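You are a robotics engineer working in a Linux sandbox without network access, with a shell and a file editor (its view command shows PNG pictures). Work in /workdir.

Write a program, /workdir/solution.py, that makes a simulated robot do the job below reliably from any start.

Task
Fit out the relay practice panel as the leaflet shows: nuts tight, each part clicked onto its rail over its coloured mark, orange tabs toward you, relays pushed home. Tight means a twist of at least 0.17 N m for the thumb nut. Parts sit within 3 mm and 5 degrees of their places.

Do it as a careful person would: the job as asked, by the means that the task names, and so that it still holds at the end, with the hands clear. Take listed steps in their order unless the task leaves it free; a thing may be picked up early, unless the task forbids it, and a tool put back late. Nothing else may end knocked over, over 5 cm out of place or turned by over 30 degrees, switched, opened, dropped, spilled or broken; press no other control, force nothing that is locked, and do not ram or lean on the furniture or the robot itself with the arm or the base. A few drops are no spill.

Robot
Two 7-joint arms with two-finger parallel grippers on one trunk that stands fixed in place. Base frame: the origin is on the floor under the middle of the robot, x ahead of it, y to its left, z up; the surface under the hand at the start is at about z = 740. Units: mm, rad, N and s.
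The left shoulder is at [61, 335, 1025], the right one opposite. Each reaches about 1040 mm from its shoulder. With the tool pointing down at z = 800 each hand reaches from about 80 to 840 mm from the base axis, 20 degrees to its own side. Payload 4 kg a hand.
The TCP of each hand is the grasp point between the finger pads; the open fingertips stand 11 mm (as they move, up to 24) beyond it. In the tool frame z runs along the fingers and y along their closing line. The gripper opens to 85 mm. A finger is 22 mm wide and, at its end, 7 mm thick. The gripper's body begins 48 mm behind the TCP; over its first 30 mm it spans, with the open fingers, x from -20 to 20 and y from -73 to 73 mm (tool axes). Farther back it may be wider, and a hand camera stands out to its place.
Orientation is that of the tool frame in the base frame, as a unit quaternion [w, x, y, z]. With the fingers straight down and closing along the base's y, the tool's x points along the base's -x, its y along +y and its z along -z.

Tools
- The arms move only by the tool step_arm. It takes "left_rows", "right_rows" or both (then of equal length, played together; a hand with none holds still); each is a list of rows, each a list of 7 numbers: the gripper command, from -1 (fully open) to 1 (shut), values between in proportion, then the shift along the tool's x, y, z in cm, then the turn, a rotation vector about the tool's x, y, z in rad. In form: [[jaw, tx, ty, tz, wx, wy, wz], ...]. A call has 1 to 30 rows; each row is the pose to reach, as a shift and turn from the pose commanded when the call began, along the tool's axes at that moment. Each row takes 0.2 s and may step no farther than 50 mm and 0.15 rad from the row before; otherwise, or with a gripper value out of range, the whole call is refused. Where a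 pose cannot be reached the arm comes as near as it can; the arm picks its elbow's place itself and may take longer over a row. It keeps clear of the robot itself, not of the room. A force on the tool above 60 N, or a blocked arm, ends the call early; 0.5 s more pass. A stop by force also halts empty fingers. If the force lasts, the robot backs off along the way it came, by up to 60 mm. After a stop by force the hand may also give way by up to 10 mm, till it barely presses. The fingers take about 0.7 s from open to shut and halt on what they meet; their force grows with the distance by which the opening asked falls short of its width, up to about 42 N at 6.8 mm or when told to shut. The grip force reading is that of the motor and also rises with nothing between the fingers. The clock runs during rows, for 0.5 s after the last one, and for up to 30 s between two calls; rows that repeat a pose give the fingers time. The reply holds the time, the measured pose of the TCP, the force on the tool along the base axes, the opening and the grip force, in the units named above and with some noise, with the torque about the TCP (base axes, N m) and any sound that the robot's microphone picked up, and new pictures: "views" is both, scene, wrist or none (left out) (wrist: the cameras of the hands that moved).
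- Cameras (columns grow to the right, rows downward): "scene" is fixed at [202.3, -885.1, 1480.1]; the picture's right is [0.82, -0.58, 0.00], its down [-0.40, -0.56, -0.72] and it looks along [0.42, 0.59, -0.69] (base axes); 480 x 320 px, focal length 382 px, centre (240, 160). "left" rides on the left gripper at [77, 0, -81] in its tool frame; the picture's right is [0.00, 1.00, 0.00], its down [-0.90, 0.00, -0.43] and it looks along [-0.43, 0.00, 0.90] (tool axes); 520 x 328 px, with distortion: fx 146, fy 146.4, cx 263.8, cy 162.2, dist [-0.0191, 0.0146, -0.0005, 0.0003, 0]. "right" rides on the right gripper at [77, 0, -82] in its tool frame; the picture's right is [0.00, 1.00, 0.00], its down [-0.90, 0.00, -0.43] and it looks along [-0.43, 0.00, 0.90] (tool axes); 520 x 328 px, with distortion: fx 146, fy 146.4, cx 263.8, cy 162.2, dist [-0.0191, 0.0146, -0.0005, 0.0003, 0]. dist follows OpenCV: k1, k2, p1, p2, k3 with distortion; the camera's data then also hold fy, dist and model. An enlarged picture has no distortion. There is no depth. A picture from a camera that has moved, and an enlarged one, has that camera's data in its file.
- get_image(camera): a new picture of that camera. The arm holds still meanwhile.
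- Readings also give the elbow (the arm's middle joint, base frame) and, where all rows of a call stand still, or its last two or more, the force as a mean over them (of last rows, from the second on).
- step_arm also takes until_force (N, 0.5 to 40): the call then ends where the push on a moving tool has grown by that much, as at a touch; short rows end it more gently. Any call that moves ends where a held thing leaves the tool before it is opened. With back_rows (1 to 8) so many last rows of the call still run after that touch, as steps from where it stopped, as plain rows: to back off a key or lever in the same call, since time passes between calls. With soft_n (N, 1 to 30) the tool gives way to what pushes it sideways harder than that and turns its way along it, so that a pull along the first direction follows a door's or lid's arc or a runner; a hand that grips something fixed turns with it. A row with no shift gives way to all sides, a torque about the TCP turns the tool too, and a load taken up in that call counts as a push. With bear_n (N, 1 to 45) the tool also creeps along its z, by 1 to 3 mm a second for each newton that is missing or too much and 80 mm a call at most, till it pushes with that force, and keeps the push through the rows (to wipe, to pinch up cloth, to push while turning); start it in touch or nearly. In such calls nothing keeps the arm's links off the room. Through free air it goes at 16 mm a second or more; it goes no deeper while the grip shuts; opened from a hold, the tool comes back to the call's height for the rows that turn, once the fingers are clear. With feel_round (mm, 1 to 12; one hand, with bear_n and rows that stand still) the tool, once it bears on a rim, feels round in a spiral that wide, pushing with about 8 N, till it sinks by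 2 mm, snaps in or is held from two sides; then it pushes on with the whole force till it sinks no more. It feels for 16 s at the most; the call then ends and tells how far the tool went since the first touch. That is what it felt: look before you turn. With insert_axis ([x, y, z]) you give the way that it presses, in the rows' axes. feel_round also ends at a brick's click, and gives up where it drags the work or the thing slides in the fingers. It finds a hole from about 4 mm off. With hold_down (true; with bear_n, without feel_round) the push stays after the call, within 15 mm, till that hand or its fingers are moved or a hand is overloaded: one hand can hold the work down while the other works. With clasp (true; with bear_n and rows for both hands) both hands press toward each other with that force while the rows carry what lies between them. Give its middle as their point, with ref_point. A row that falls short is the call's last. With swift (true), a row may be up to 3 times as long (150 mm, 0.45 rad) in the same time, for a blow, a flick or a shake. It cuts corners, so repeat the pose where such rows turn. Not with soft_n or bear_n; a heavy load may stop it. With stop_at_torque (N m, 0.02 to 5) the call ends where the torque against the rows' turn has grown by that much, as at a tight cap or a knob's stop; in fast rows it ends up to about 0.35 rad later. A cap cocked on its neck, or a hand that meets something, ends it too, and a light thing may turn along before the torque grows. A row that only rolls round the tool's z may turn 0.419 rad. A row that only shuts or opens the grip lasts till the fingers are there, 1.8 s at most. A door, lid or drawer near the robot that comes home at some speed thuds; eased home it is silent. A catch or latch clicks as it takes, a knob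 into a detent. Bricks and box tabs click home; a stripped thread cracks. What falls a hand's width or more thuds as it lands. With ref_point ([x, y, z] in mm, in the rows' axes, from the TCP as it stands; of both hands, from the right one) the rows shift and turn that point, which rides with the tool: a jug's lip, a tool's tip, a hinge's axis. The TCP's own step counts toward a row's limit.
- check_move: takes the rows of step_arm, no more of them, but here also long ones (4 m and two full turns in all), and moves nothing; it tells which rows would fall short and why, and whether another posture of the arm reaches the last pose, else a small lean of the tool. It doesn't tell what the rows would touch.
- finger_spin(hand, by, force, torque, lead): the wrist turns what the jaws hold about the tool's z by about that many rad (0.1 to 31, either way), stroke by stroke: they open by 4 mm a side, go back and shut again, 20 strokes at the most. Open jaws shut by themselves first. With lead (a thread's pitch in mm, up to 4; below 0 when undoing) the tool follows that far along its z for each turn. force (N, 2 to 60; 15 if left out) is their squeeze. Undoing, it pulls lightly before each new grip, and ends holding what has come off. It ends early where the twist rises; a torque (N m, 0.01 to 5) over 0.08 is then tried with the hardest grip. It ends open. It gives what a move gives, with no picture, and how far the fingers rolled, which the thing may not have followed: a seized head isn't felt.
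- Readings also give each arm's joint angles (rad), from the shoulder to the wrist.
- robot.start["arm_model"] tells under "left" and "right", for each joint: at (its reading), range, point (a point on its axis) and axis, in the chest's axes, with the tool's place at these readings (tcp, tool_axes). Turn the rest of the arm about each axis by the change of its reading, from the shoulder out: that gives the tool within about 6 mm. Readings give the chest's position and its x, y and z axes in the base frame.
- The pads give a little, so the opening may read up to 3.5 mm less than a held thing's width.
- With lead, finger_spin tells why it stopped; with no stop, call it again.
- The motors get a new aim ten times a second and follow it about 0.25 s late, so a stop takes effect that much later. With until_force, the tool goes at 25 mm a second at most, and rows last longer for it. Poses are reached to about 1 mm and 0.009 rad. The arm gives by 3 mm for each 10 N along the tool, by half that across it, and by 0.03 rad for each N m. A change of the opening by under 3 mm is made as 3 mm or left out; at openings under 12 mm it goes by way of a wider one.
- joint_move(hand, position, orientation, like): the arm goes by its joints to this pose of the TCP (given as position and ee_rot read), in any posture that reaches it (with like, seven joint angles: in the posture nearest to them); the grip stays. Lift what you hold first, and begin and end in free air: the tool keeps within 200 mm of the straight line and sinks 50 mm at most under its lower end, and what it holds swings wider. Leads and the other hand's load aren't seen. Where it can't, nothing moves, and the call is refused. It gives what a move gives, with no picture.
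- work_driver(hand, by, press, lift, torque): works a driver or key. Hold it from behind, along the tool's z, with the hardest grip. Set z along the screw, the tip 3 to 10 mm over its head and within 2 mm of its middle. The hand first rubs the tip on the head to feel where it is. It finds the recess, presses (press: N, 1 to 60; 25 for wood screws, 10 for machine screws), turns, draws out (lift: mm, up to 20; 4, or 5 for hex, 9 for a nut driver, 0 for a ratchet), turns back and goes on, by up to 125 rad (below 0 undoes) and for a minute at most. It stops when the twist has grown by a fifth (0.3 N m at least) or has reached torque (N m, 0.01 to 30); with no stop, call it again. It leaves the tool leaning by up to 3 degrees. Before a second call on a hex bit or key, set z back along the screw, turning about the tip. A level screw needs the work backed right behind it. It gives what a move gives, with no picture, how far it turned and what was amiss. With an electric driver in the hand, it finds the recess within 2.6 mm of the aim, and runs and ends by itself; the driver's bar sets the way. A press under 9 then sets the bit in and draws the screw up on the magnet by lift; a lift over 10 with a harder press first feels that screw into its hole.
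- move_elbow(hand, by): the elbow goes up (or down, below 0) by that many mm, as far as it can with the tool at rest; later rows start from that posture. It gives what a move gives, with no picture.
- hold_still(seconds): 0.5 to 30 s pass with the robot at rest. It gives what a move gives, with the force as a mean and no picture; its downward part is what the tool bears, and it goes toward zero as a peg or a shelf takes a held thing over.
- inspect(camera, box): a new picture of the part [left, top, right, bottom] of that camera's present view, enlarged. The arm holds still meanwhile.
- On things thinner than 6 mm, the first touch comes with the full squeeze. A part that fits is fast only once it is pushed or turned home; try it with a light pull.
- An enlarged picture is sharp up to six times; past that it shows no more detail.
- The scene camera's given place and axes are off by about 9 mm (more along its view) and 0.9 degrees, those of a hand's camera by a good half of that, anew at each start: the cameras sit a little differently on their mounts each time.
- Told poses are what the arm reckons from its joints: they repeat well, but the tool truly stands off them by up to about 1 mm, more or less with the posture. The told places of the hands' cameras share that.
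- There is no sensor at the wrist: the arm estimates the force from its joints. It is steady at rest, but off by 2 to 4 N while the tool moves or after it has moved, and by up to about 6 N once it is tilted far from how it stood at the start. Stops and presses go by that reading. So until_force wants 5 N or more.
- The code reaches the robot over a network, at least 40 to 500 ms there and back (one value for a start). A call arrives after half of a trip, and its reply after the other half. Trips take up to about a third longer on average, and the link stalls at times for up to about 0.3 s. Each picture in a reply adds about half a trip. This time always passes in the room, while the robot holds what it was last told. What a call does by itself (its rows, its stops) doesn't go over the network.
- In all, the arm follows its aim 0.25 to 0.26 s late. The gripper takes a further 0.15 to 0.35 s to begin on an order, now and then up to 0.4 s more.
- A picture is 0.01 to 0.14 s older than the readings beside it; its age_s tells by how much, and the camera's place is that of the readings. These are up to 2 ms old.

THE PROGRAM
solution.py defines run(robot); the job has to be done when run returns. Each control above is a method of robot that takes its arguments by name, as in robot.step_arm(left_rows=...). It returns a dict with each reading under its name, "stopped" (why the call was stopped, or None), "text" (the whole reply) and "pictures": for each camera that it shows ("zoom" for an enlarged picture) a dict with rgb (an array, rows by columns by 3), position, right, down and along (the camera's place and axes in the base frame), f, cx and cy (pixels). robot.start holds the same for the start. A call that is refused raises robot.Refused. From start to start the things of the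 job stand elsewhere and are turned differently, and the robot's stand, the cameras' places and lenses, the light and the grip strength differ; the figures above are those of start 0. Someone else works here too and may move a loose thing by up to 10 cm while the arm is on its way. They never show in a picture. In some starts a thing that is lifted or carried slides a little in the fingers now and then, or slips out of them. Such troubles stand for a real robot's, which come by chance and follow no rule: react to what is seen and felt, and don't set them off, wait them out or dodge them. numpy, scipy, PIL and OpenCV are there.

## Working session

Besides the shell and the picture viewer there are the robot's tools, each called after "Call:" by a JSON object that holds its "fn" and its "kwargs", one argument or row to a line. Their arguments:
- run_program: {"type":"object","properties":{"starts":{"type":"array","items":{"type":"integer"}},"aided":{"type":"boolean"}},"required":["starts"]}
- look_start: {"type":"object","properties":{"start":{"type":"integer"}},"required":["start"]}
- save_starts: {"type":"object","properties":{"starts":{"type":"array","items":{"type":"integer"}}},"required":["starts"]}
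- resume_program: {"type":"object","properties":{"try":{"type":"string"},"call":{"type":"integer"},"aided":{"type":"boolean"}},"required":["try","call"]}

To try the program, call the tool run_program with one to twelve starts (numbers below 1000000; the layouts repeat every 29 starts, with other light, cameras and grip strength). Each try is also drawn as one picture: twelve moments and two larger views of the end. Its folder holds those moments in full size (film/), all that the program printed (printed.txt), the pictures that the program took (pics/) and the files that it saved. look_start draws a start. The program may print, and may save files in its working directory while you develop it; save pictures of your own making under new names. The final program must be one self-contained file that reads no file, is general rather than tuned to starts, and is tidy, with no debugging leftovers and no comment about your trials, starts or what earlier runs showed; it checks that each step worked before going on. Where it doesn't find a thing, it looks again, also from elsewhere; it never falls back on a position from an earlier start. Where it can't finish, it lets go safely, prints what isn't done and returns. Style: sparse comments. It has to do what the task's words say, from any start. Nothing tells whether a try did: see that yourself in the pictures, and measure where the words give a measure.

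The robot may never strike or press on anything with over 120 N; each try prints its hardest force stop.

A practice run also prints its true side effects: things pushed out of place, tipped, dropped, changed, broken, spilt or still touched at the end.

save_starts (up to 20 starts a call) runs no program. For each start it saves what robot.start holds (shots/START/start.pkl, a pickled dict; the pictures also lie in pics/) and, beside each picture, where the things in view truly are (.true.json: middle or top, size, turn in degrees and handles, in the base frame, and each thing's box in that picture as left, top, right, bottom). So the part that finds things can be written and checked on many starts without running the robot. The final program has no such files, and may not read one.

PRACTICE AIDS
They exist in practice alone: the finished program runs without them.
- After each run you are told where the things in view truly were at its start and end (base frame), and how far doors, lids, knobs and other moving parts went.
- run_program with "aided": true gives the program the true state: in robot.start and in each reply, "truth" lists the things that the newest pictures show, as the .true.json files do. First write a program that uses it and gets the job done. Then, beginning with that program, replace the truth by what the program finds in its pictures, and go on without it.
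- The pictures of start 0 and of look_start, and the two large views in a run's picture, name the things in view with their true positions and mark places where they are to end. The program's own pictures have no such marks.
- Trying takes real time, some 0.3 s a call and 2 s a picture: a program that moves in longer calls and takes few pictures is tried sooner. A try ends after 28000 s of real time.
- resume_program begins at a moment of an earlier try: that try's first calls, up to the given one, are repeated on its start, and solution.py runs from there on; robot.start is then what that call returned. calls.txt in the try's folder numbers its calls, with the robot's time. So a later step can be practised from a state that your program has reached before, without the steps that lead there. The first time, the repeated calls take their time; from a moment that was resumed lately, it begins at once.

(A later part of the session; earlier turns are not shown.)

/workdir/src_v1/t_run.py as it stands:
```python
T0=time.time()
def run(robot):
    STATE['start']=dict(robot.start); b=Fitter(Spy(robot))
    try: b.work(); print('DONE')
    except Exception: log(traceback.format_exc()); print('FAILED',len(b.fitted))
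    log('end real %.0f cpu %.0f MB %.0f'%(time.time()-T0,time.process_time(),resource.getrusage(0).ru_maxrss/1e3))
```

Call:
{"fn": "run_program", "kwargs": {
  "starts": [1,2,12,13,14,16,17,18,19,21],
  "aided": true
}}

```text
start 1: the program crashed; ended at 259 s after 149 calls; force stops 0; side effects: none; picture: runs/021_start1/film.png
truly, at the start (base frame, mm): perforated plate middle [574.0, -39.0, 760.0], turned -89.0 degrees; mounting rail middle [603.0, 152.0, 760.0], turned -7.0 degrees; mounting rail middle [611.0, 222.0, 760.0], turned -7.0 degrees; thumb nut middle [434.0, 205.0, 749.0], turned -16.0 degrees; thumb nut middle [404.0, 334.0, 749.0], turned 103.0 degrees; thumb nut middle [482.0, 299.0, 749.0], turned -114.0 degrees; thumb nut middle [578.0, 472.0, 749.0], turned 159.0 degrees; wide black relay base middle [665.0, -552.0, 754.0], turned 128.0 degrees; narrow black relay base middle [500.0, -241.0, 751.0], turned 42.0 degrees; grey relay base middle [848.0, -448.0, 754.0], turned -160.0 degrees; blue relay base middle [446.0, -544.0, 751.0], turned 4.0 degrees; circuit breaker middle [713.0, 323.0, 778.0], turned -67.0 degrees; earth bar middle [587.0, 333.0, 748.0], turned -151.0 degrees; grey terminal block middle [672.0, -218.0, 746.0], turned 61.0 degrees; blue terminal block middle [407.0, -108.0, 746.0], turned 15.0 degrees; red terminal block middle [492.0, -406.0, 746.0], turned -77.0 degrees
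truly, at the end (base frame, mm): perforated plate middle [574.0, -39.0, 760.0], turned -89.0 degrees; mounting rail middle [603.0, 152.0, 760.0], turned -7.0 degrees; mounting rail middle [611.0, 222.0, 760.0], turned -7.0 degrees; thumb nut middle [434.0, 205.0, 749.0], turned -16.0 degrees; thumb nut middle [404.0, 334.0, 749.0], turned 103.0 degrees; thumb nut middle [482.0, 299.0, 749.0], turned -114.0 degrees; thumb nut middle [578.0, 472.0, 749.0], turned 159.0 degrees; wide black relay base middle [665.0, -552.0, 754.0], turned 128.0 degrees; narrow black relay base middle [500.0, -241.0, 751.0], turned 42.0 degrees; grey relay base middle [848.0, -448.0, 754.0], turned -160.0 degrees; blue relay base middle [446.0, -544.0, 751.0], turned 4.0 degrees; circuit breaker middle [713.0, 323.0, 778.0], turned -67.0 degrees; earth bar middle [587.0, 333.0, 748.0], turned -151.0 degrees; grey terminal block middle [672.0, -218.0, 746.0], turned 61.0 degrees; blue terminal block middle [407.0, -108.0, 746.0], turned 15.0 degrees; red terminal block middle [492.0, -406.0, 746.0], turned -77.0 degrees
CRASHED
Traceback (most recent call last):
  File "solution.py", line 2086, in run
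    log('end real %.0f cpu %.0f MB %.0f'%(time.time()-T0,time.process_time(),resource.getrusage(0).ru_maxrss/1e3))
                                                      ^^
NameError: name 'T0' is not defined

start 2: the program crashed; ended at 295 s after 149 calls; force stops 0; side effects: none; picture: runs/021_start2/film.png
truly, at the start (base frame, mm): perforated plate middle [572.0, 91.0, 760.0], turned 83.0 degrees; mounting rail middle [525.0, 290.0, 760.0], turned 0.0 degrees; mounting rail middle [525.0, 360.0, 760.0], turned 0.0 degrees; thumb nut middle [406.0, 204.0, 749.0], turned -56.0 degrees; thumb nut middle [448.0, 590.0, 749.0], turned 161.0 degrees; thumb nut middle [502.0, 472.0, 749.0], turned -159.0 degrees; thumb nut middle [610.0, 489.0, 749.0], turned -69.0 degrees; wide black relay base middle [398.0, -367.0, 754.0], turned -97.0 degrees; narrow black relay base middle [400.0, 75.0, 751.0], turned -131.0 degrees; grey relay base middle [480.0, -252.0, 754.0], turned -2.0 degrees; blue relay base middle [427.0, -143.0, 751.0], turned -21.0 degrees; circuit breaker middle [672.0, 424.0, 778.0], turned -118.0 degrees; earth bar middle [419.0, 517.0, 748.0], turned -87.0 degrees; grey terminal block middle [625.0, -232.0, 746.0], turned -16.0 degrees; blue terminal block middle [703.0, -265.0, 746.0], turned -31.0 degrees; red terminal block middle [811.0, -172.0, 746.0], turned -169.0 degrees
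truly, at the end (base frame, mm): perforated plate middle [572.0, 91.0, 760.0], turned 83.0 degrees; mounting rail middle [525.0, 290.0, 760.0], turned 0.0 degrees; mounting rail middle [525.0, 360.0, 760.0], turned 0.0 degrees; thumb nut middle [406.0, 204.0, 749.0], turned -56.0 degrees; thumb nut middle [448.0, 590.0, 749.0], turned 161.0 degrees; thumb nut middle [502.0, 472.0, 749.0], turned -159.0 degrees; thumb nut middle [610.0, 489.0, 749.0], turned -69.0 degrees; wide black relay base middle [398.0, -367.0, 754.0], turned -97.0 degrees; narrow black relay base middle [400.0, 75.0, 751.0], turned -131.0 degrees; grey relay base middle [480.0, -252.0, 754.0], turned -2.0 degrees; blue relay base middle [427.0, -143.0, 751.0], turned -21.0 degrees; circuit breaker middle [672.0, 424.0, 778.0], turned -118.0 degrees; earth bar middle [419.0, 517.0, 748.0], turned -87.0 degrees; grey terminal block middle [625.0, -232.0, 746.0], turned -16.0 degrees; blue terminal block middle [703.0, -265.0, 746.0], turned -31.0 degrees; red terminal block middle [811.0, -172.0, 746.0], turned -169.0 degrees
CRASHED
Traceback (most recent call last):
  File "solution.py", line 2086, in run
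    log('end real %.0f cpu %.0f MB %.0f'%(time.time()-T0,time.process_time(),resource.getrusage(0).ru_maxrss/1e3))
                                                      ^^
NameError: name 'T0' is not defined

start 12: the program crashed; ended at 310 s after 149 calls; force stops 0; side effects: none; picture: runs/021_start12/film.png
truly, at the start (base frame, mm): perforated plate middle [485.0, 32.0, 760.0], turned -91.0 degrees; mounting rail middle [532.0, 253.0, 760.0], turned 10.0 degrees; mounting rail middle [520.0, 322.0, 760.0], turned 10.0 degrees; thumb nut middle [427.0, 491.0, 749.0], turned -150.0 degrees; thumb nut middle [389.0, 400.0, 749.0], turned 1.0 degrees; thumb nut middle [461.0, 443.0, 749.0], turned -161.0 degrees; thumb nut middle [358.0, 200.0, 749.0], turned 96.0 degrees; wide black relay base middle [388.0, -333.0, 754.0], turned 105.0 degrees; narrow black relay base middle [424.0, -165.0, 751.0], turned -179.0 degrees; grey relay base middle [591.0, -434.0, 754.0], turned -1.0 degrees; blue relay base middle [710.0, -168.0, 751.0], turned 59.0 degrees; circuit breaker middle [556.0, 431.0, 778.0], turned -64.0 degrees; earth bar middle [313.0, 436.0, 748.0], turned -38.0 degrees; grey terminal block middle [328.0, -176.0, 746.0], turned -23.0 degrees; blue terminal block middle [633.0, -36.0, 746.0], turned 12.0 degrees; red terminal block middle [479.0, -417.0, 746.0], turned 166.0 degrees
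truly, at the end (base frame, mm): perforated plate middle [485.0, 32.0, 760.0], turned -91.0 degrees; mounting rail middle [532.0, 253.0, 760.0], turned 10.0 degrees; mounting rail middle [520.0, 322.0, 760.0], turned 10.0 degrees; thumb nut middle [427.0, 491.0, 749.0], turned -150.0 degrees; thumb nut middle [389.0, 400.0, 749.0], turned 1.0 degrees; thumb nut middle [461.0, 443.0, 749.0], turned -161.0 degrees; thumb nut middle [358.0, 200.0, 749.0], turned 96.0 degrees; wide black relay base middle [388.0, -333.0, 754.0], turned 105.0 degrees; narrow black relay base middle [424.0, -165.0, 751.0], turned -179.0 degrees; grey relay base middle [591.0, -434.0, 754.0], turned -1.0 degrees; blue relay base middle [710.0, -168.0, 751.0], turned 59.0 degrees; circuit breaker middle [556.0, 431.0, 778.0], turned -64.0 degrees; earth bar middle [313.0, 436.0, 748.0], turned -38.0 degrees; grey terminal block middle [328.0, -176.0, 746.0], turned -23.0 degrees; blue terminal block middle [633.0, -36.0, 746.0], turned 12.0 degrees; red terminal block middle [479.0, -417.0, 746.0], turned 166.0 degrees
CRASHED
Traceback (most recent call last):
  File "solution.py", line 2086, in run
    log('end real %.0f cpu %.0f MB %.0f'%(time.time()-T0,time.process_time(),resource.getrusage(0).ru_maxrss/1e3))
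                                                      ^^
NameError: name 'T0' is not defined

start 13: the program crashed; ended at 272 s after 150 calls; force stops 0; side effects: none; picture: runs/021_start13/film.png
truly, at the start (base frame, mm): perforated plate middle [606.0, 34.0, 760.0], turned 3.0 degrees; mounting rail middle [579.0, 245.0, 760.0], turned -3.0 degrees; mounting rail middle [583.0, 315.0, 760.0], turned -3.0 degrees; thumb nut middle [419.0, 331.0, 749.0], turned -6.0 degrees; thumb nut middle [432.0, 379.0, 749.0], turned -53.0 degrees; thumb nut middle [733.0, 215.0, 749.0], turned 177.0 degrees; thumb nut middle [441.0, 160.0, 749.0], turned -50.0 degrees; wide black relay base middle [503.0, -126.0, 754.0], turned 121.0 degrees; narrow black relay base middle [409.0, -88.0, 751.0], turned -32.0 degrees; grey relay base middle [429.0, -402.0, 754.0], turned 78.0 degrees; blue relay base middle [479.0, -210.0, 754.0], turned -88.0 degrees; circuit breaker middle [742.0, 391.0, 778.0], turned -122.0 degrees; earth bar middle [495.0, 451.0, 748.0], turned 119.0 degrees; grey terminal block middle [605.0, -431.0, 746.0], turned -17.0 degrees; blue terminal block middle [470.0, -277.0, 746.0], turned -176.0 degrees; red terminal block middle [842.0, -225.0, 746.0], turned -80.0 degrees
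truly, at the end (base frame, mm): perforated plate middle [606.0, 34.0, 760.0], turned 3.0 degrees; mounting rail middle [579.0, 245.0, 760.0], turned -3.0 degrees; mounting rail middle [583.0, 315.0, 760.0], turned -3.0 degrees; thumb nut middle [419.0, 331.0, 749.0], turned -6.0 degrees; thumb nut middle [432.0, 379.0, 749.0], turned -53.0 degrees; thumb nut middle [733.0, 215.0, 749.0], turned 177.0 degrees; thumb nut middle [441.0, 160.0, 749.0], turned -50.0 degrees; wide black relay base middle [503.0, -126.0, 754.0], turned 121.0 degrees; narrow black relay base middle [409.0, -88.0, 751.0], turned -32.0 degrees; grey relay base middle [429.0, -402.0, 754.0], turned 78.0 degrees; blue relay base middle [479.0, -210.0, 754.0], turned -88.0 degrees; circuit breaker middle [742.0, 391.0, 778.0], turned -122.0 degrees; earth bar middle [495.0, 451.0, 748.0], turned 119.0 degrees; grey terminal block middle [605.0, -431.0, 746.0], turned -17.0 degrees; blue terminal block middle [470.0, -277.0, 746.0], turned -176.0 degrees; red terminal block middle [842.0, -225.0, 746.0], turned -80.0 degrees
CRASHED
Traceback (most recent call last):
  File "solution.py", line 2086, in run
    log('end real %.0f cpu %.0f MB %.0f'%(time.time()-T0,time.process_time(),resource.getrusage(0).ru_maxrss/1e3))
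                                                      ^^
NameError: name 'T0' is not defined

start 14: the program crashed; ended at 243 s after 150 calls; force stops 0; side effects: none; picture: runs/021_start14/film.png
truly, at the start (base frame, mm): perforated plate middle [471.0, -6.0, 760.0], turned -68.0 degrees; mounting rail middle [468.0, 212.0, 760.0], turned 0.0 degrees; mounting rail middle [468.0, 282.0, 760.0], turned 0.0 degrees; thumb nut middle [326.0, 405.0, 749.0], turned 101.0 degrees; thumb nut middle [531.0, 461.0, 749.0], turned 51.0 degrees; thumb nut middle [320.0, 204.0, 749.0], turned 174.0 degrees; thumb nut middle [377.0, 437.0, 749.0], turned -158.0 degrees; wide black relay base middle [360.0, -312.0, 754.0], turned -106.0 degrees; narrow black relay base middle [377.0, -480.0, 751.0], turned -174.0 degrees; grey relay base middle [296.0, -416.0, 754.0], turned 0.0 degrees; blue relay base middle [415.0, -219.0, 751.0], turned 13.0 degrees; circuit breaker middle [487.0, 361.0, 778.0], turned -101.0 degrees; earth bar middle [699.0, 300.0, 748.0], turned -137.0 degrees; grey terminal block middle [552.0, -340.0, 746.0], turned -173.0 degrees; blue terminal block middle [558.0, -412.0, 746.0], turned 83.0 degrees; red terminal block middle [648.0, -473.0, 746.0], turned 76.0 degrees
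truly, at the end (base frame, mm): perforated plate middle [471.0, -6.0, 760.0], turned -68.0 degrees; mounting rail middle [468.0, 212.0, 760.0], turned 0.0 degrees; mounting rail middle [468.0, 282.0, 760.0], turned 0.0 degrees; thumb nut middle [326.0, 405.0, 749.0], turned 101.0 degrees; thumb nut middle [531.0, 461.0, 749.0], turned 51.0 degrees; thumb nut middle [320.0, 204.0, 749.0], turned 174.0 degrees; thumb nut middle [377.0, 437.0, 749.0], turned -158.0 degrees; wide black relay base middle [360.0, -312.0, 754.0], turned -106.0 degrees; narrow black relay base middle [377.0, -480.0, 751.0], turned -174.0 degrees; grey relay base middle [296.0, -416.0, 754.0], turned 0.0 degrees; blue relay base middle [415.0, -219.0, 751.0], turned 13.0 degrees; circuit breaker middle [487.0, 361.0, 778.0], turned -101.0 degrees; earth bar middle [699.0, 300.0, 748.0], turned -137.0 degrees; grey terminal block middle [552.0, -340.0, 746.0], turned -173.0 degrees; blue terminal block middle [558.0, -412.0, 746.0], turned 83.0 degrees; red terminal block middle [648.0, -473.0, 746.0], turned 76.0 degrees
CRASHED
Traceback (most recent call last):
  File "solution.py", line 2086, in run
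    log('end real %.0f cpu %.0f MB %.0f'%(time.time()-T0,time.process_time(),resource.getrusage(0).ru_maxrss/1e3))
                                                      ^^
NameError: name 'T0' is not defined

start 16: the program crashed; ended at 261 s after 149 calls; force stops 0; side effects: none; picture: runs/021_start16/film.png
truly, at the start (base frame, mm): perforated plate middle [580.0, 51.0, 760.0], turned -99.0 degrees; mounting rail middle [575.0, 240.0, 760.0], turned 0.0 degrees; mounting rail middle [575.0, 310.0, 760.0], turned 0.0 degrees; thumb nut middle [676.0, 543.0, 749.0], turned 43.0 degrees; thumb nut middle [609.0, 391.0, 749.0], turned 90.0 degrees; thumb nut middle [727.0, 317.0, 749.0], turned 110.0 degrees; thumb nut middle [515.0, 389.0, 749.0], turned 24.0 degrees; wide black relay base middle [450.0, -324.0, 754.0], turned 121.0 degrees; narrow black relay base middle [737.0, -276.0, 751.0], turned 121.0 degrees; grey relay base middle [539.0, -451.0, 754.0], turned -156.0 degrees; blue relay base middle [404.0, -58.0, 751.0], turned 43.0 degrees; circuit breaker middle [727.0, 388.0, 778.0], turned -109.0 degrees; earth bar middle [412.0, 187.0, 748.0], turned -93.0 degrees; grey terminal block middle [671.0, -451.0, 746.0], turned -175.0 degrees; blue terminal block middle [668.0, -364.0, 746.0], turned 35.0 degrees; red terminal block middle [466.0, -193.0, 746.0], turned -20.0 degrees
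truly, at the end (base frame, mm): perforated plate middle [580.0, 51.0, 760.0], turned -99.0 degrees; mounting rail middle [575.0, 240.0, 760.0], turned 0.0 degrees; mounting rail middle [575.0, 310.0, 760.0], turned 0.0 degrees; thumb nut middle [676.0, 543.0, 749.0], turned 43.0 degrees; thumb nut middle [609.0, 391.0, 749.0], turned 90.0 degrees; thumb nut middle [727.0, 317.0, 749.0], turned 110.0 degrees; thumb nut middle [515.0, 389.0, 749.0], turned 24.0 degrees; wide black relay base middle [450.0, -324.0, 754.0], turned 121.0 degrees; narrow black relay base middle [737.0, -276.0, 751.0], turned 121.0 degrees; grey relay base middle [539.0, -451.0, 754.0], turned -156.0 degrees; blue relay base middle [404.0, -58.0, 751.0], turned 43.0 degrees; circuit breaker middle [727.0, 388.0, 778.0], turned -109.0 degrees; earth bar middle [412.0, 187.0, 748.0], turned -93.0 degrees; grey terminal block middle [671.0, -451.0, 746.0], turned -175.0 degrees; blue terminal block middle [668.0, -364.0, 746.0], turned 35.0 degrees; red terminal block middle [466.0, -193.0, 746.0], turned -20.0 degrees
CRASHED
Traceback (most recent call last):
  File "solution.py", line 2086, in run
    log('end real %.0f cpu %.0f MB %.0f'%(time.time()-T0,time.process_time(),resource.getrusage(0).ru_maxrss/1e3))
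                                                      ^^
NameError: name 'T0' is not defined

start 17: the program crashed; ended at 412 s after 229 calls; force stops 0; side effects: none; picture: runs/021_start17/film.png
truly, at the start (base frame, mm): perforated plate middle [508.0, 56.0, 760.0], turned -91.0 degrees; mounting rail middle [458.0, 256.0, 760.0], turned 1.0 degrees; mounting rail middle [457.0, 326.0, 760.0], turned 1.0 degrees; thumb nut middle [401.0, 477.0, 749.0], turned 3.0 degrees; thumb nut middle [362.0, 549.0, 749.0], turned 116.0 degrees; thumb nut middle [435.0, 410.0, 749.0], turned 110.0 degrees; thumb nut middle [345.0, 193.0, 749.0], turned 120.0 degrees; wide black relay base middle [341.0, -284.0, 754.0], turned -44.0 degrees; narrow black relay base middle [360.0, -1.0, 751.0], turned -161.0 degrees; grey relay base middle [396.0, -488.0, 754.0], turned 45.0 degrees; blue relay base middle [559.0, -306.0, 751.0], turned 3.0 degrees; circuit breaker middle [658.0, 392.0, 778.0], turned -114.0 degrees; earth bar middle [643.0, 300.0, 748.0], turned 107.0 degrees; grey terminal block middle [576.0, -210.0, 746.0], turned -145.0 degrees; blue terminal block middle [579.0, -116.0, 746.0], turned 174.0 degrees; red terminal block middle [387.0, -175.0, 746.0], turned 101.0 degrees
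truly, at the end (base frame, mm): perforated plate middle [508.0, 56.0, 760.0], turned -91.0 degrees; mounting rail middle [458.0, 256.0, 760.0], turned 1.0 degrees; mounting rail middle [457.0, 326.0, 760.0], turned 1.0 degrees; thumb nut middle [401.0, 477.0, 749.0], turned 3.0 degrees; thumb nut middle [362.0, 549.0, 749.0], turned 116.0 degrees; thumb nut middle [435.0, 410.0, 749.0], turned 110.0 degrees; thumb nut middle [345.0, 193.0, 749.0], turned 120.0 degrees; wide black relay base middle [341.0, -284.0, 754.0], turned -44.0 degrees; narrow black relay base middle [360.0, -1.0, 751.0], turned -161.0 degrees; grey relay base middle [396.0, -488.0, 754.0], turned 45.0 degrees; blue relay base middle [559.0, -306.0, 751.0], turned 3.0 degrees; circuit breaker middle [658.0, 392.0, 778.0], turned -114.0 degrees; earth bar middle [643.0, 300.0, 748.0], turned 107.0 degrees; grey terminal block middle [576.0, -210.0, 746.0], turned -145.0 degrees; blue terminal block middle [579.0, -116.0, 746.0], turned 174.0 degrees; red terminal block middle [387.0, -175.0, 746.0], turned 101.0 degrees
CRASHED
Traceback (most recent call last):
  File "solution.py", line 2086, in run
    log('end real %.0f cpu %.0f MB %.0f'%(time.time()-T0,time.process_time(),resource.getrusage(0).ru_maxrss/1e3))
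                                                      ^^
NameError: name 'T0' is not defined

start 18: the program crashed; ended at 249 s after 148 calls; force stops 0; side effects: none; picture: runs/021_start18/film.png
truly, at the start (base frame, mm): perforated plate middle [477.0, 99.0, 760.0], turned -89.0 degrees; mounting rail middle [488.0, 298.0, 760.0], turned 13.0 degrees; mounting rail middle [473.0, 366.0, 760.0], turned 13.0 degrees; thumb nut middle [318.0, 434.0, 749.0], turned 28.0 degrees; thumb nut middle [648.0, 421.0, 749.0], turned 41.0 degrees; thumb nut middle [362.0, 518.0, 749.0], turned 33.0 degrees; thumb nut middle [406.0, 459.0, 749.0], turned 97.0 degrees; wide black relay base middle [394.0, -278.0, 754.0], turned -72.0 degrees; narrow black relay base middle [458.0, -376.0, 751.0], turned -108.0 degrees; grey relay base middle [769.0, -134.0, 754.0], turned -91.0 degrees; blue relay base middle [371.0, -151.0, 751.0], turned -121.0 degrees; circuit breaker middle [567.0, 470.0, 778.0], turned -57.0 degrees; earth bar middle [616.0, 569.0, 748.0], turned 153.0 degrees; grey terminal block middle [553.0, -80.0, 746.0], turned 95.0 degrees; blue terminal block middle [343.0, -361.0, 746.0], turned -120.0 degrees; red terminal block middle [567.0, -337.0, 746.0], turned -148.0 degrees
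truly, at the end (base frame, mm): perforated plate middle [477.0, 99.0, 760.0], turned -89.0 degrees; mounting rail middle [488.0, 298.0, 760.0], turned 13.0 degrees; mounting rail middle [473.0, 366.0, 760.0], turned 13.0 degrees; thumb nut middle [318.0, 434.0, 749.0], turned 28.0 degrees; thumb nut middle [648.0, 421.0, 749.0], turned 41.0 degrees; thumb nut middle [362.0, 518.0, 749.0], turned 33.0 degrees; thumb nut middle [406.0, 459.0, 749.0], turned 97.0 degrees; wide black relay base middle [394.0, -278.0, 754.0], turned -72.0 degrees; narrow black relay base middle [458.0, -376.0, 751.0], turned -108.0 degrees; grey relay base middle [769.0, -134.0, 754.0], turned -91.0 degrees; blue relay base middle [371.0, -151.0, 751.0], turned -121.0 degrees; circuit breaker middle [567.0, 470.0, 778.0], turned -57.0 degrees; earth bar middle [616.0, 569.0, 748.0], turned 153.0 degrees; grey terminal block middle [553.0, -80.0, 746.0], turned 95.0 degrees; blue terminal block middle [343.0, -361.0, 746.0], turned -120.0 degrees; red terminal block middle [567.0, -337.0, 746.0], turned -148.0 degrees
CRASHED
Traceback (most recent call last):
  File "solution.py", line 2086, in run
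    log('end real %.0f cpu %.0f MB %.0f'%(time.time()-T0,time.process_time(),resource.getrusage(0).ru_maxrss/1e3))
                                                      ^^
NameError: name 'T0' is not defined

start 19: the program crashed; ended at 397 s after 228 calls; force stops 0; side effects: none; picture: runs/021_start19/film.png
truly, at the start (base frame, mm): perforated plate middle [474.0, 89.0, 760.0], turned -92.0 degrees; mounting rail middle [471.0, 272.0, 760.0], turned -2.0 degrees; mounting rail middle [474.0, 342.0, 760.0], turned -2.0 degrees; thumb nut middle [410.0, 462.0, 749.0], turned -124.0 degrees; thumb nut middle [306.0, 329.0, 749.0], turned -133.0 degrees; thumb nut middle [456.0, 452.0, 749.0], turned 102.0 degrees; thumb nut middle [629.0, 243.0, 749.0], turned -91.0 degrees; wide black relay base middle [433.0, -415.0, 754.0], turned 1.0 degrees; narrow black relay base middle [585.0, -116.0, 751.0], turned -99.0 degrees; grey relay base middle [347.0, -297.0, 754.0], turned -78.0 degrees; blue relay base middle [395.0, -124.0, 751.0], turned 116.0 degrees; circuit breaker middle [563.0, 420.0, 778.0], turned -89.0 degrees; earth bar middle [513.0, 565.0, 748.0], turned 45.0 degrees; grey terminal block middle [318.0, 6.0, 746.0], turned -58.0 degrees; blue terminal block middle [625.0, -391.0, 746.0], turned 79.0 degrees; red terminal block middle [625.0, 161.0, 746.0], turned 161.0 degrees
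truly, at the end (base frame, mm): perforated plate middle [474.0, 89.0, 760.0], turned -92.0 degrees; mounting rail middle [471.0, 272.0, 760.0], turned -2.0 degrees; mounting rail middle [474.0, 342.0, 760.0], turned -2.0 degrees; thumb nut middle [410.0, 462.0, 749.0], turned -124.0 degrees; thumb nut middle [306.0, 329.0, 749.0], turned -133.0 degrees; thumb nut middle [456.0, 452.0, 749.0], turned 102.0 degrees; thumb nut middle [629.0, 243.0, 749.0], turned -91.0 degrees; wide black relay base middle [433.0, -415.0, 754.0], turned 1.0 degrees; narrow black relay base middle [585.0, -116.0, 751.0], turned -99.0 degrees; grey relay base middle [347.0, -297.0, 754.0], turned -78.0 degrees; blue relay base middle [395.0, -124.0, 751.0], turned 116.0 degrees; circuit breaker middle [563.0, 420.0, 778.0], turned -89.0 degrees; earth bar middle [513.0, 565.0, 748.0], turned 45.0 degrees; grey terminal block middle [318.0, 6.0, 746.0], turned -58.0 degrees; blue terminal block middle [625.0, -391.0, 746.0], turned 79.0 degrees; red terminal block middle [625.0, 161.0, 746.0], turned 161.0 degrees
CRASHED
Traceback (most recent call last):
  File "solution.py", line 2086, in run
    log('end real %.0f cpu %.0f MB %.0f'%(time.time()-T0,time.process_time(),resource.getrusage(0).ru_maxrss/1e3))
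                                                      ^^
NameError: name 'T0' is not defined

start 21: the program crashed; ended at 240 s after 149 calls; force stops 0; side effects: none; picture: runs/021_start21/film.png
truly, at the start (base frame, mm): perforated plate middle [533.0, -4.0, 760.0], turned 84.0 degrees; mounting rail middle [459.0, 203.0, 760.0], turned -5.0 degrees; mounting rail middle [464.0, 273.0, 760.0], turned -5.0 degrees; thumb nut middle [303.0, 330.0, 749.0], turned 119.0 degrees; thumb nut middle [462.0, 419.0, 749.0], turned 64.0 degrees; thumb nut middle [368.0, 114.0, 749.0], turned 135.0 degrees; thumb nut middle [384.0, 401.0, 749.0], turned -102.0 degrees; wide black relay base middle [422.0, -518.0, 754.0], turned -75.0 degrees; narrow black relay base middle [753.0, -362.0, 751.0], turned 56.0 degrees; grey relay base middle [328.0, -417.0, 754.0], turned -121.0 degrees; blue relay base middle [376.0, -254.0, 751.0], turned 51.0 degrees; circuit breaker middle [488.0, 343.0, 778.0], turned -82.0 degrees; earth bar middle [520.0, 421.0, 748.0], turned 0.0 degrees; grey terminal block middle [568.0, -341.0, 746.0], turned 157.0 degrees; blue terminal block middle [339.0, -154.0, 746.0], turned 48.0 degrees; red terminal block middle [696.0, -279.0, 746.0], turned -15.0 degrees
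truly, at the end (base frame, mm): perforated plate middle [533.0, -4.0, 760.0], turned 84.0 degrees; mounting rail middle [459.0, 203.0, 760.0], turned -5.0 degrees; mounting rail middle [464.0, 273.0, 760.0], turned -5.0 degrees; thumb nut middle [303.0, 330.0, 749.0], turned 119.0 degrees; thumb nut middle [462.0, 419.0, 749.0], turned 64.0 degrees; thumb nut middle [368.0, 114.0, 749.0], turned 135.0 degrees; thumb nut middle [384.0, 401.0, 749.0], turned -102.0 degrees; wide black relay base middle [422.0, -518.0, 754.0], turned -75.0 degrees; narrow black relay base middle [753.0, -362.0, 751.0], turned 56.0 degrees; grey relay base middle [328.0, -417.0, 754.0], turned -121.0 degrees; blue relay base middle [376.0, -254.0, 751.0], turned 51.0 degrees; circuit breaker middle [488.0, 343.0, 778.0], turned -82.0 degrees; earth bar middle [520.0, 421.0, 748.0], turned 0.0 degrees; grey terminal block middle [568.0, -341.0, 746.0], turned 157.0 degrees; blue terminal block middle [339.0, -154.0, 746.0], turned 48.0 degrees; red terminal block middle [696.0, -279.0, 746.0], turned -15.0 degrees
CRASHED
Traceback (most recent call last):
  File "solution.py", line 2086, in run
    log('end real %.0f cpu %.0f MB %.0f'%(time.time()-T0,time.process_time(),resource.getrusage(0).ru_maxrss/1e3))
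                                                      ^^
NameError: name 'T0' is not defined
```

```bash
cd /workdir && ls && ls src runs && wc -l src/* && cat mk.sh && cat src/t_run.py src/t_log.py
```

```text
__pycache__
cal0.pkl
dry.py
ed.py
g1.py
g10.py
g11.py
g12.py
g13.py
g14.py
g15.py
g16.py
g17.py
g18.py
g19.py
g2.py
g20.py
g21.py
g22.py
g3.py
g4.py
g5.py
g6.py
g7.py
g8.py
g9.py
h1.py
h10.py
h11.py
h12.py
h13.py
h2.py
h3.py
h4.py
h5.py
h6.py
h7.py
h8.py
h9.py
mk.sh
off.py
pics
runs
sheet.py
shots
solution.py
src
src_v1
start0
tr.py
v
runs:
002_start0
004_start0
005_start0
006_start0
007_start0
008_start0
008_start1
008_start13
008_start2
008_start20
008_start26
008_start6
008_start9
009_start0
010_start0
011_start0
012_start0
013_start0
014_start0
015_start0
016_start0
017_start0
018_start9
019_start0
019_start10
019_start11
019_start15
019_start20
019_start26
019_start3
019_start4
019_start5
019_start6
019_start7
019_start8
020_start0
020_start4
020_start7
020_start9
021_start1
021_start12
021_start13
021_start14
021_start16
021_start17
021_start18
021_start19
021_start2
021_start21
cal0.pkl
cal1.pkl
cal13.pkl
cal2.pkl
cal20.pkl
cal26.pkl
cal6.pkl
cal9.pkl
parts0.pkl

src:
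a_geom.py
b_shapes.py
c_vision.py
d_arm.py
d_kinds.py
dev.py
e1.py
e_survey.py
f_bench.py
g_plan.py
h_work.py
kin.py
t_base.py
t_collect.py
t_e1.py
t_e2.py
t_e3.py
t_e4.py
t_e5.py
t_e6.py
t_log.py
t_run.py
t_s1.py
    97 src/a_geom.py
   200 src/b_shapes.py
   328 src/c_vision.py
   219 src/d_arm.py
   176 src/d_kinds.py
    60 src/dev.py
    30 src/e1.py
   169 src/e_survey.py
   206 src/f_bench.py
   186 src/g_plan.py
   384 src/h_work.py
    38 src/kin.py
    89 src/t_base.py
    26 src/t_collect.py
    25 src/t_e1.py
    32 src/t_e2.py
    20 src/t_e3.py
     9 src/t_e4.py
    32 src/t_e5.py
    40 src/t_e6.py
   115 src/t_log.py
     6 src/t_run.py
     6 src/t_s1.py
  2493 total
#!/bin/bash
cd /workdir; cat src/[a-h]_*.py "$@" > solution.py; python3 -m py_compile solution.py
final_run=run
def run(robot):
    STATE['start']=dict(robot.start)
    try: final_run(Spy(robot))
    except Exception: log(traceback.format_exc()); print('CRASHED')
    log('end real %.0f cpu %.0f MB %.0f'%(time.time()-T0,time.process_time(),resource.getrusage(0).ru_maxrss/1e3))


import pickle,time,builtins,traceback,resource
np.set_printoptions(precision=1,suppress=True,linewidth=200)
cv2.setNumThreads(1)
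DEG=np.array([1,1,1,57.3,57.3,57.3])
NAME={k:n for n,k in KINDS.items()}; NAME[CHANNEL_KIND]='channel'
LOG=open('log.txt','w',buffering=1); STATE=dict(clock=0,calls=0,truth=None,pic=0)
def log(*a): builtins.print('%4d %5.0f'%(STATE['calls'],STATE['clock']),*[('%.2f'%x if isinstance(x,(float,np.floating)) else x) for x in a],file=LOG)
SHAPES={id(v):n for n,v in list(globals().items()) if isinstance(v,Shape)}
def dump(v): return dict(png=cv2.imencode('.png',v.rgb)[1],f=v.f,c=v.centre,camera=v.camera,tool=v.tool,wood=v.wood,gap=v.gap,truth=v.truth,n=v.n,blockers=[(SHAPES[id(s)],f) for s,f in v.blockers[2:] if id(s) in SHAPES])
def save(tag,**d): pickle.dump((tag,d),open('data.pkl','ab'))
class Spy:
    def __init__(s,r): s.r=r; s.start=r.start; s.Refused=r.Refused
    def __getattr__(s,n):
        def f(**k):
            STATE['calls']+=1
            r=getattr(s.r,n)(**k); STATE['clock']=r.get('clock',STATE['clock']); STATE['reply']=r
            if n=='inspect': STATE['truth']=r.get('truth')
            extra=[l for l in r['text'].split('\n') if 'heard' in l or 'out of reach' in l]
            if r['stopped'] and 'as much as was asked' not in r['stopped'] or extra: log('     >',n,r['stopped'],extra)
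            return r
        return f
def spy(owner,name):
    def deco(g):
        f=owner[name] if isinstance(owner,dict) else getattr(owner,name)
        h=lambda *a,**k: g(f,*a,**k)
        owner.__setitem__(name,h) if isinstance(owner,dict) else setattr(owner,name,h)
    return deco
@spy(Arm,'look')
def _(f,a,*r,**k):
    v=f(a,*r,**k); v.gap=a.gap; v.truth=STATE['truth']; v.n=STATE['calls']; return v
@spy(Trouble,'__init__')
def _(f,s,*a): log('TROUBLE',*a,'@',' '.join(x.name for x in traceback.extract_stack()[:-2] if x.name not in('_','<lambda>'))[-70:]); f(s,*a)
@spy(globals(),'solve_mount')
def _(f,s): r=f(s); log('mount',r[0][:3,3],r[1][:3,3],np.degrees(heading(r[1])),r[2]); return r
@spy(globals(),'identify')
def _(f,kinds,place,views,*a,**k):
    t=time.process_time(); th=f(kinds,place,views,*a,**k)
    log('identify',np.array(place[:2]),len(kinds),'->',*([NAME[th.kind],th.likeness,th.middle,th.votes] if th else [None]),'%.1fs'%(time.process_time()-t))
    if len(views)==2: save('identify',place=place,views=[dump(v) for v in views],name=th and NAME[th.kind],frame=th and th.frame)
    return th
@spy(Bench,'take_stock')
def _(f,b,views,*a):
    save('stock',views=[dump(v) for v in views]); f(b,views,*a); log('stock: missing',[NAME[k] for k in b.missing()])
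@spy(Bench,'sweep')
def _(f,b,*a):
    r=f(b,*a); save('sweep',views=[dump(v) for v in sum(r.values(),[])]); return r
@spy(globals(),'search_plate')
def _(f,s,v,*a):
    r=f(s,v,*a); save('search_plate',views=[dump(v)]); log('search_plate',r[0][:3,3],np.degrees(heading(r[0])),r[1]); return r
def gs(g): return 'y%s z%s w%.0f'%(g.tool[:3,1].round().astype(int),g.tool[:3,2],g.width)
def snap(b): save('bench',plate=b.plate,top=b.top,fixtures=[(SHAPES[id(s)],f) for s,f in b.fixtures],loose=[(NAME[t.kind],t.frame,t.votes,t.likeness) for t in b.loose],fitted=[(NAME[t.kind],t.frame) for t in b.fitted],arms=[(a.mount_error,a.wood) for a in b.arms],start=STATE.pop('start',None),calls=STATE['calls'])
@spy(Fitter,'fit_part')
def _(f,b,st): log('=====',st.name,'real %.0f cpu %.0f'%(time.time()-T0,time.process_time())); snap(b); return f(b,st)
@spy(Fitter,'turn_to_face')
def _(f,b): log('===== turn'); snap(b); return f(b)
@spy(Fitter,'pick')
def _(f,b,t,h): log('pick',NAME[t.kind],t.middle,h.arm.name,gs(h.grip),'cost',h.cost,'room',h.room); return f(b,t,h)
@spy(Fitter,'take')
def _(f,b,a,t,g):
    e=offset(t.frame@g.tool,a.tool)*DEG
    try: return f(b,a,t,g)
    finally: log('  take',e,'gap',a.gap,'F',a.force)
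@spy(Fitter,'hand_over')
def _(f,b,a,h): log('hand_over',h.frame[:3,3],gs(h.grip),h.cost); return f(b,a,h)
@spy(Fitter,'set_aside')
def _(f,b,a,*w): log('set_aside'); return f(b,a,*w)
@spy(Fitter,'seat')
def _(f,b,a,s):
    log('seat',a.name,gs(a.grip)); STATE['seat']=(b,s)
    try: return f(b,a,s)
    finally: STATE['seat']=None
@spy(Fitter,'press_on_top')
def _(f,*a): log('PRESS ON TOP'); return f(*a)
@spy(Fitter,'check_load')
def _(f,*a):
    x=f(*a)
    if not x: log('  SHIFTED',a[1].load.in_doubt)
    return x
def where(a):
    b,s=STATE['seat']; p=inv(b.plate)@a.held; return np.r_[(p-s)[:3,3],rotvec(p[:3,:3]@s[:3,:3].T)]*DEG
@spy(Arm,'feel')
def _(f,a,*r,**k):
    x=f(a,*r,**k)
    if STATE.get('seat') and a.load and (x or where(a)[2]<8): log('  touch' if x else '  no touch',where(a),'F',a.force)
    elif x: log('  touch',offset(r[0],a.tool)*DEG,a.force)
    return x
@spy(Fitter,'push_home')
def _(f,b,a,*u):
    STATE['trace']=tr=[]; x=f(b,a,*u); STATE['trace']=None; log('  push',x,' '.join('%.1f:%.0f'%(w[2],F[2]) for w,F in tr),'side',tr[-2][1][:2] if len(tr)>1 else '',where(a)); return x
@spy(Arm,'call')
def _(f,a,c,**k):
    r=f(a,c,**k)
    if STATE.get('trace') is not None: STATE['trace'].append((where(a),a.force))
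    if c=='finger_spin': log('  spin',r.get('fingers rolled'),r.get('strokes'),a.gap,a.force,r.get(a.name+'_torque'))
    return r
@spy(globals(),'fit_in_hand')
def _(f,s,g,v):
    x,sc=f(s,g,v); log('  held',np.r_[v.tool[:3,:3].T@(apply(x,s.middle)-apply(g,s.middle)),v.tool[:3,:3].T@rotvec(x[:3,:3]@g[:3,:3].T)]*DEG,sc); save('held',shape=SHAPES[id(s)],guess=g,frame=x,views=[dump(v)]); return x,sc
@spy(Thing,'orient')
def _(f,t,vs):
    was=t.votes.any(); x=f(t,vs)
    if x and was: log('  GUISE CHANGED',t.votes)
    return x
@spy(globals(),'track_plate')
def _(f,s,v,g):
    x=f(s,v,g)
    if x is None or apart(g,x)[0]>2: log('  plate',None if x is None else offset(g,x)*DEG); save('plate',guess=g,frame=x,views=[dump(v)])
    return x
@spy(Fitter,'measure')
def _(f,b,a,t,*r):
    e,sc=f(b,a,t,*r); log('  SEATED',e*DEG,sc); return e,sc
@spy(Planner,'stroke')
def _(f,b,p): x=f(b,p); log('stroke',x[0].name,x[1][:2,3],len(x[2]),len(p),p[-1][:2,3],np.degrees(heading(p[-1]))); return x
```

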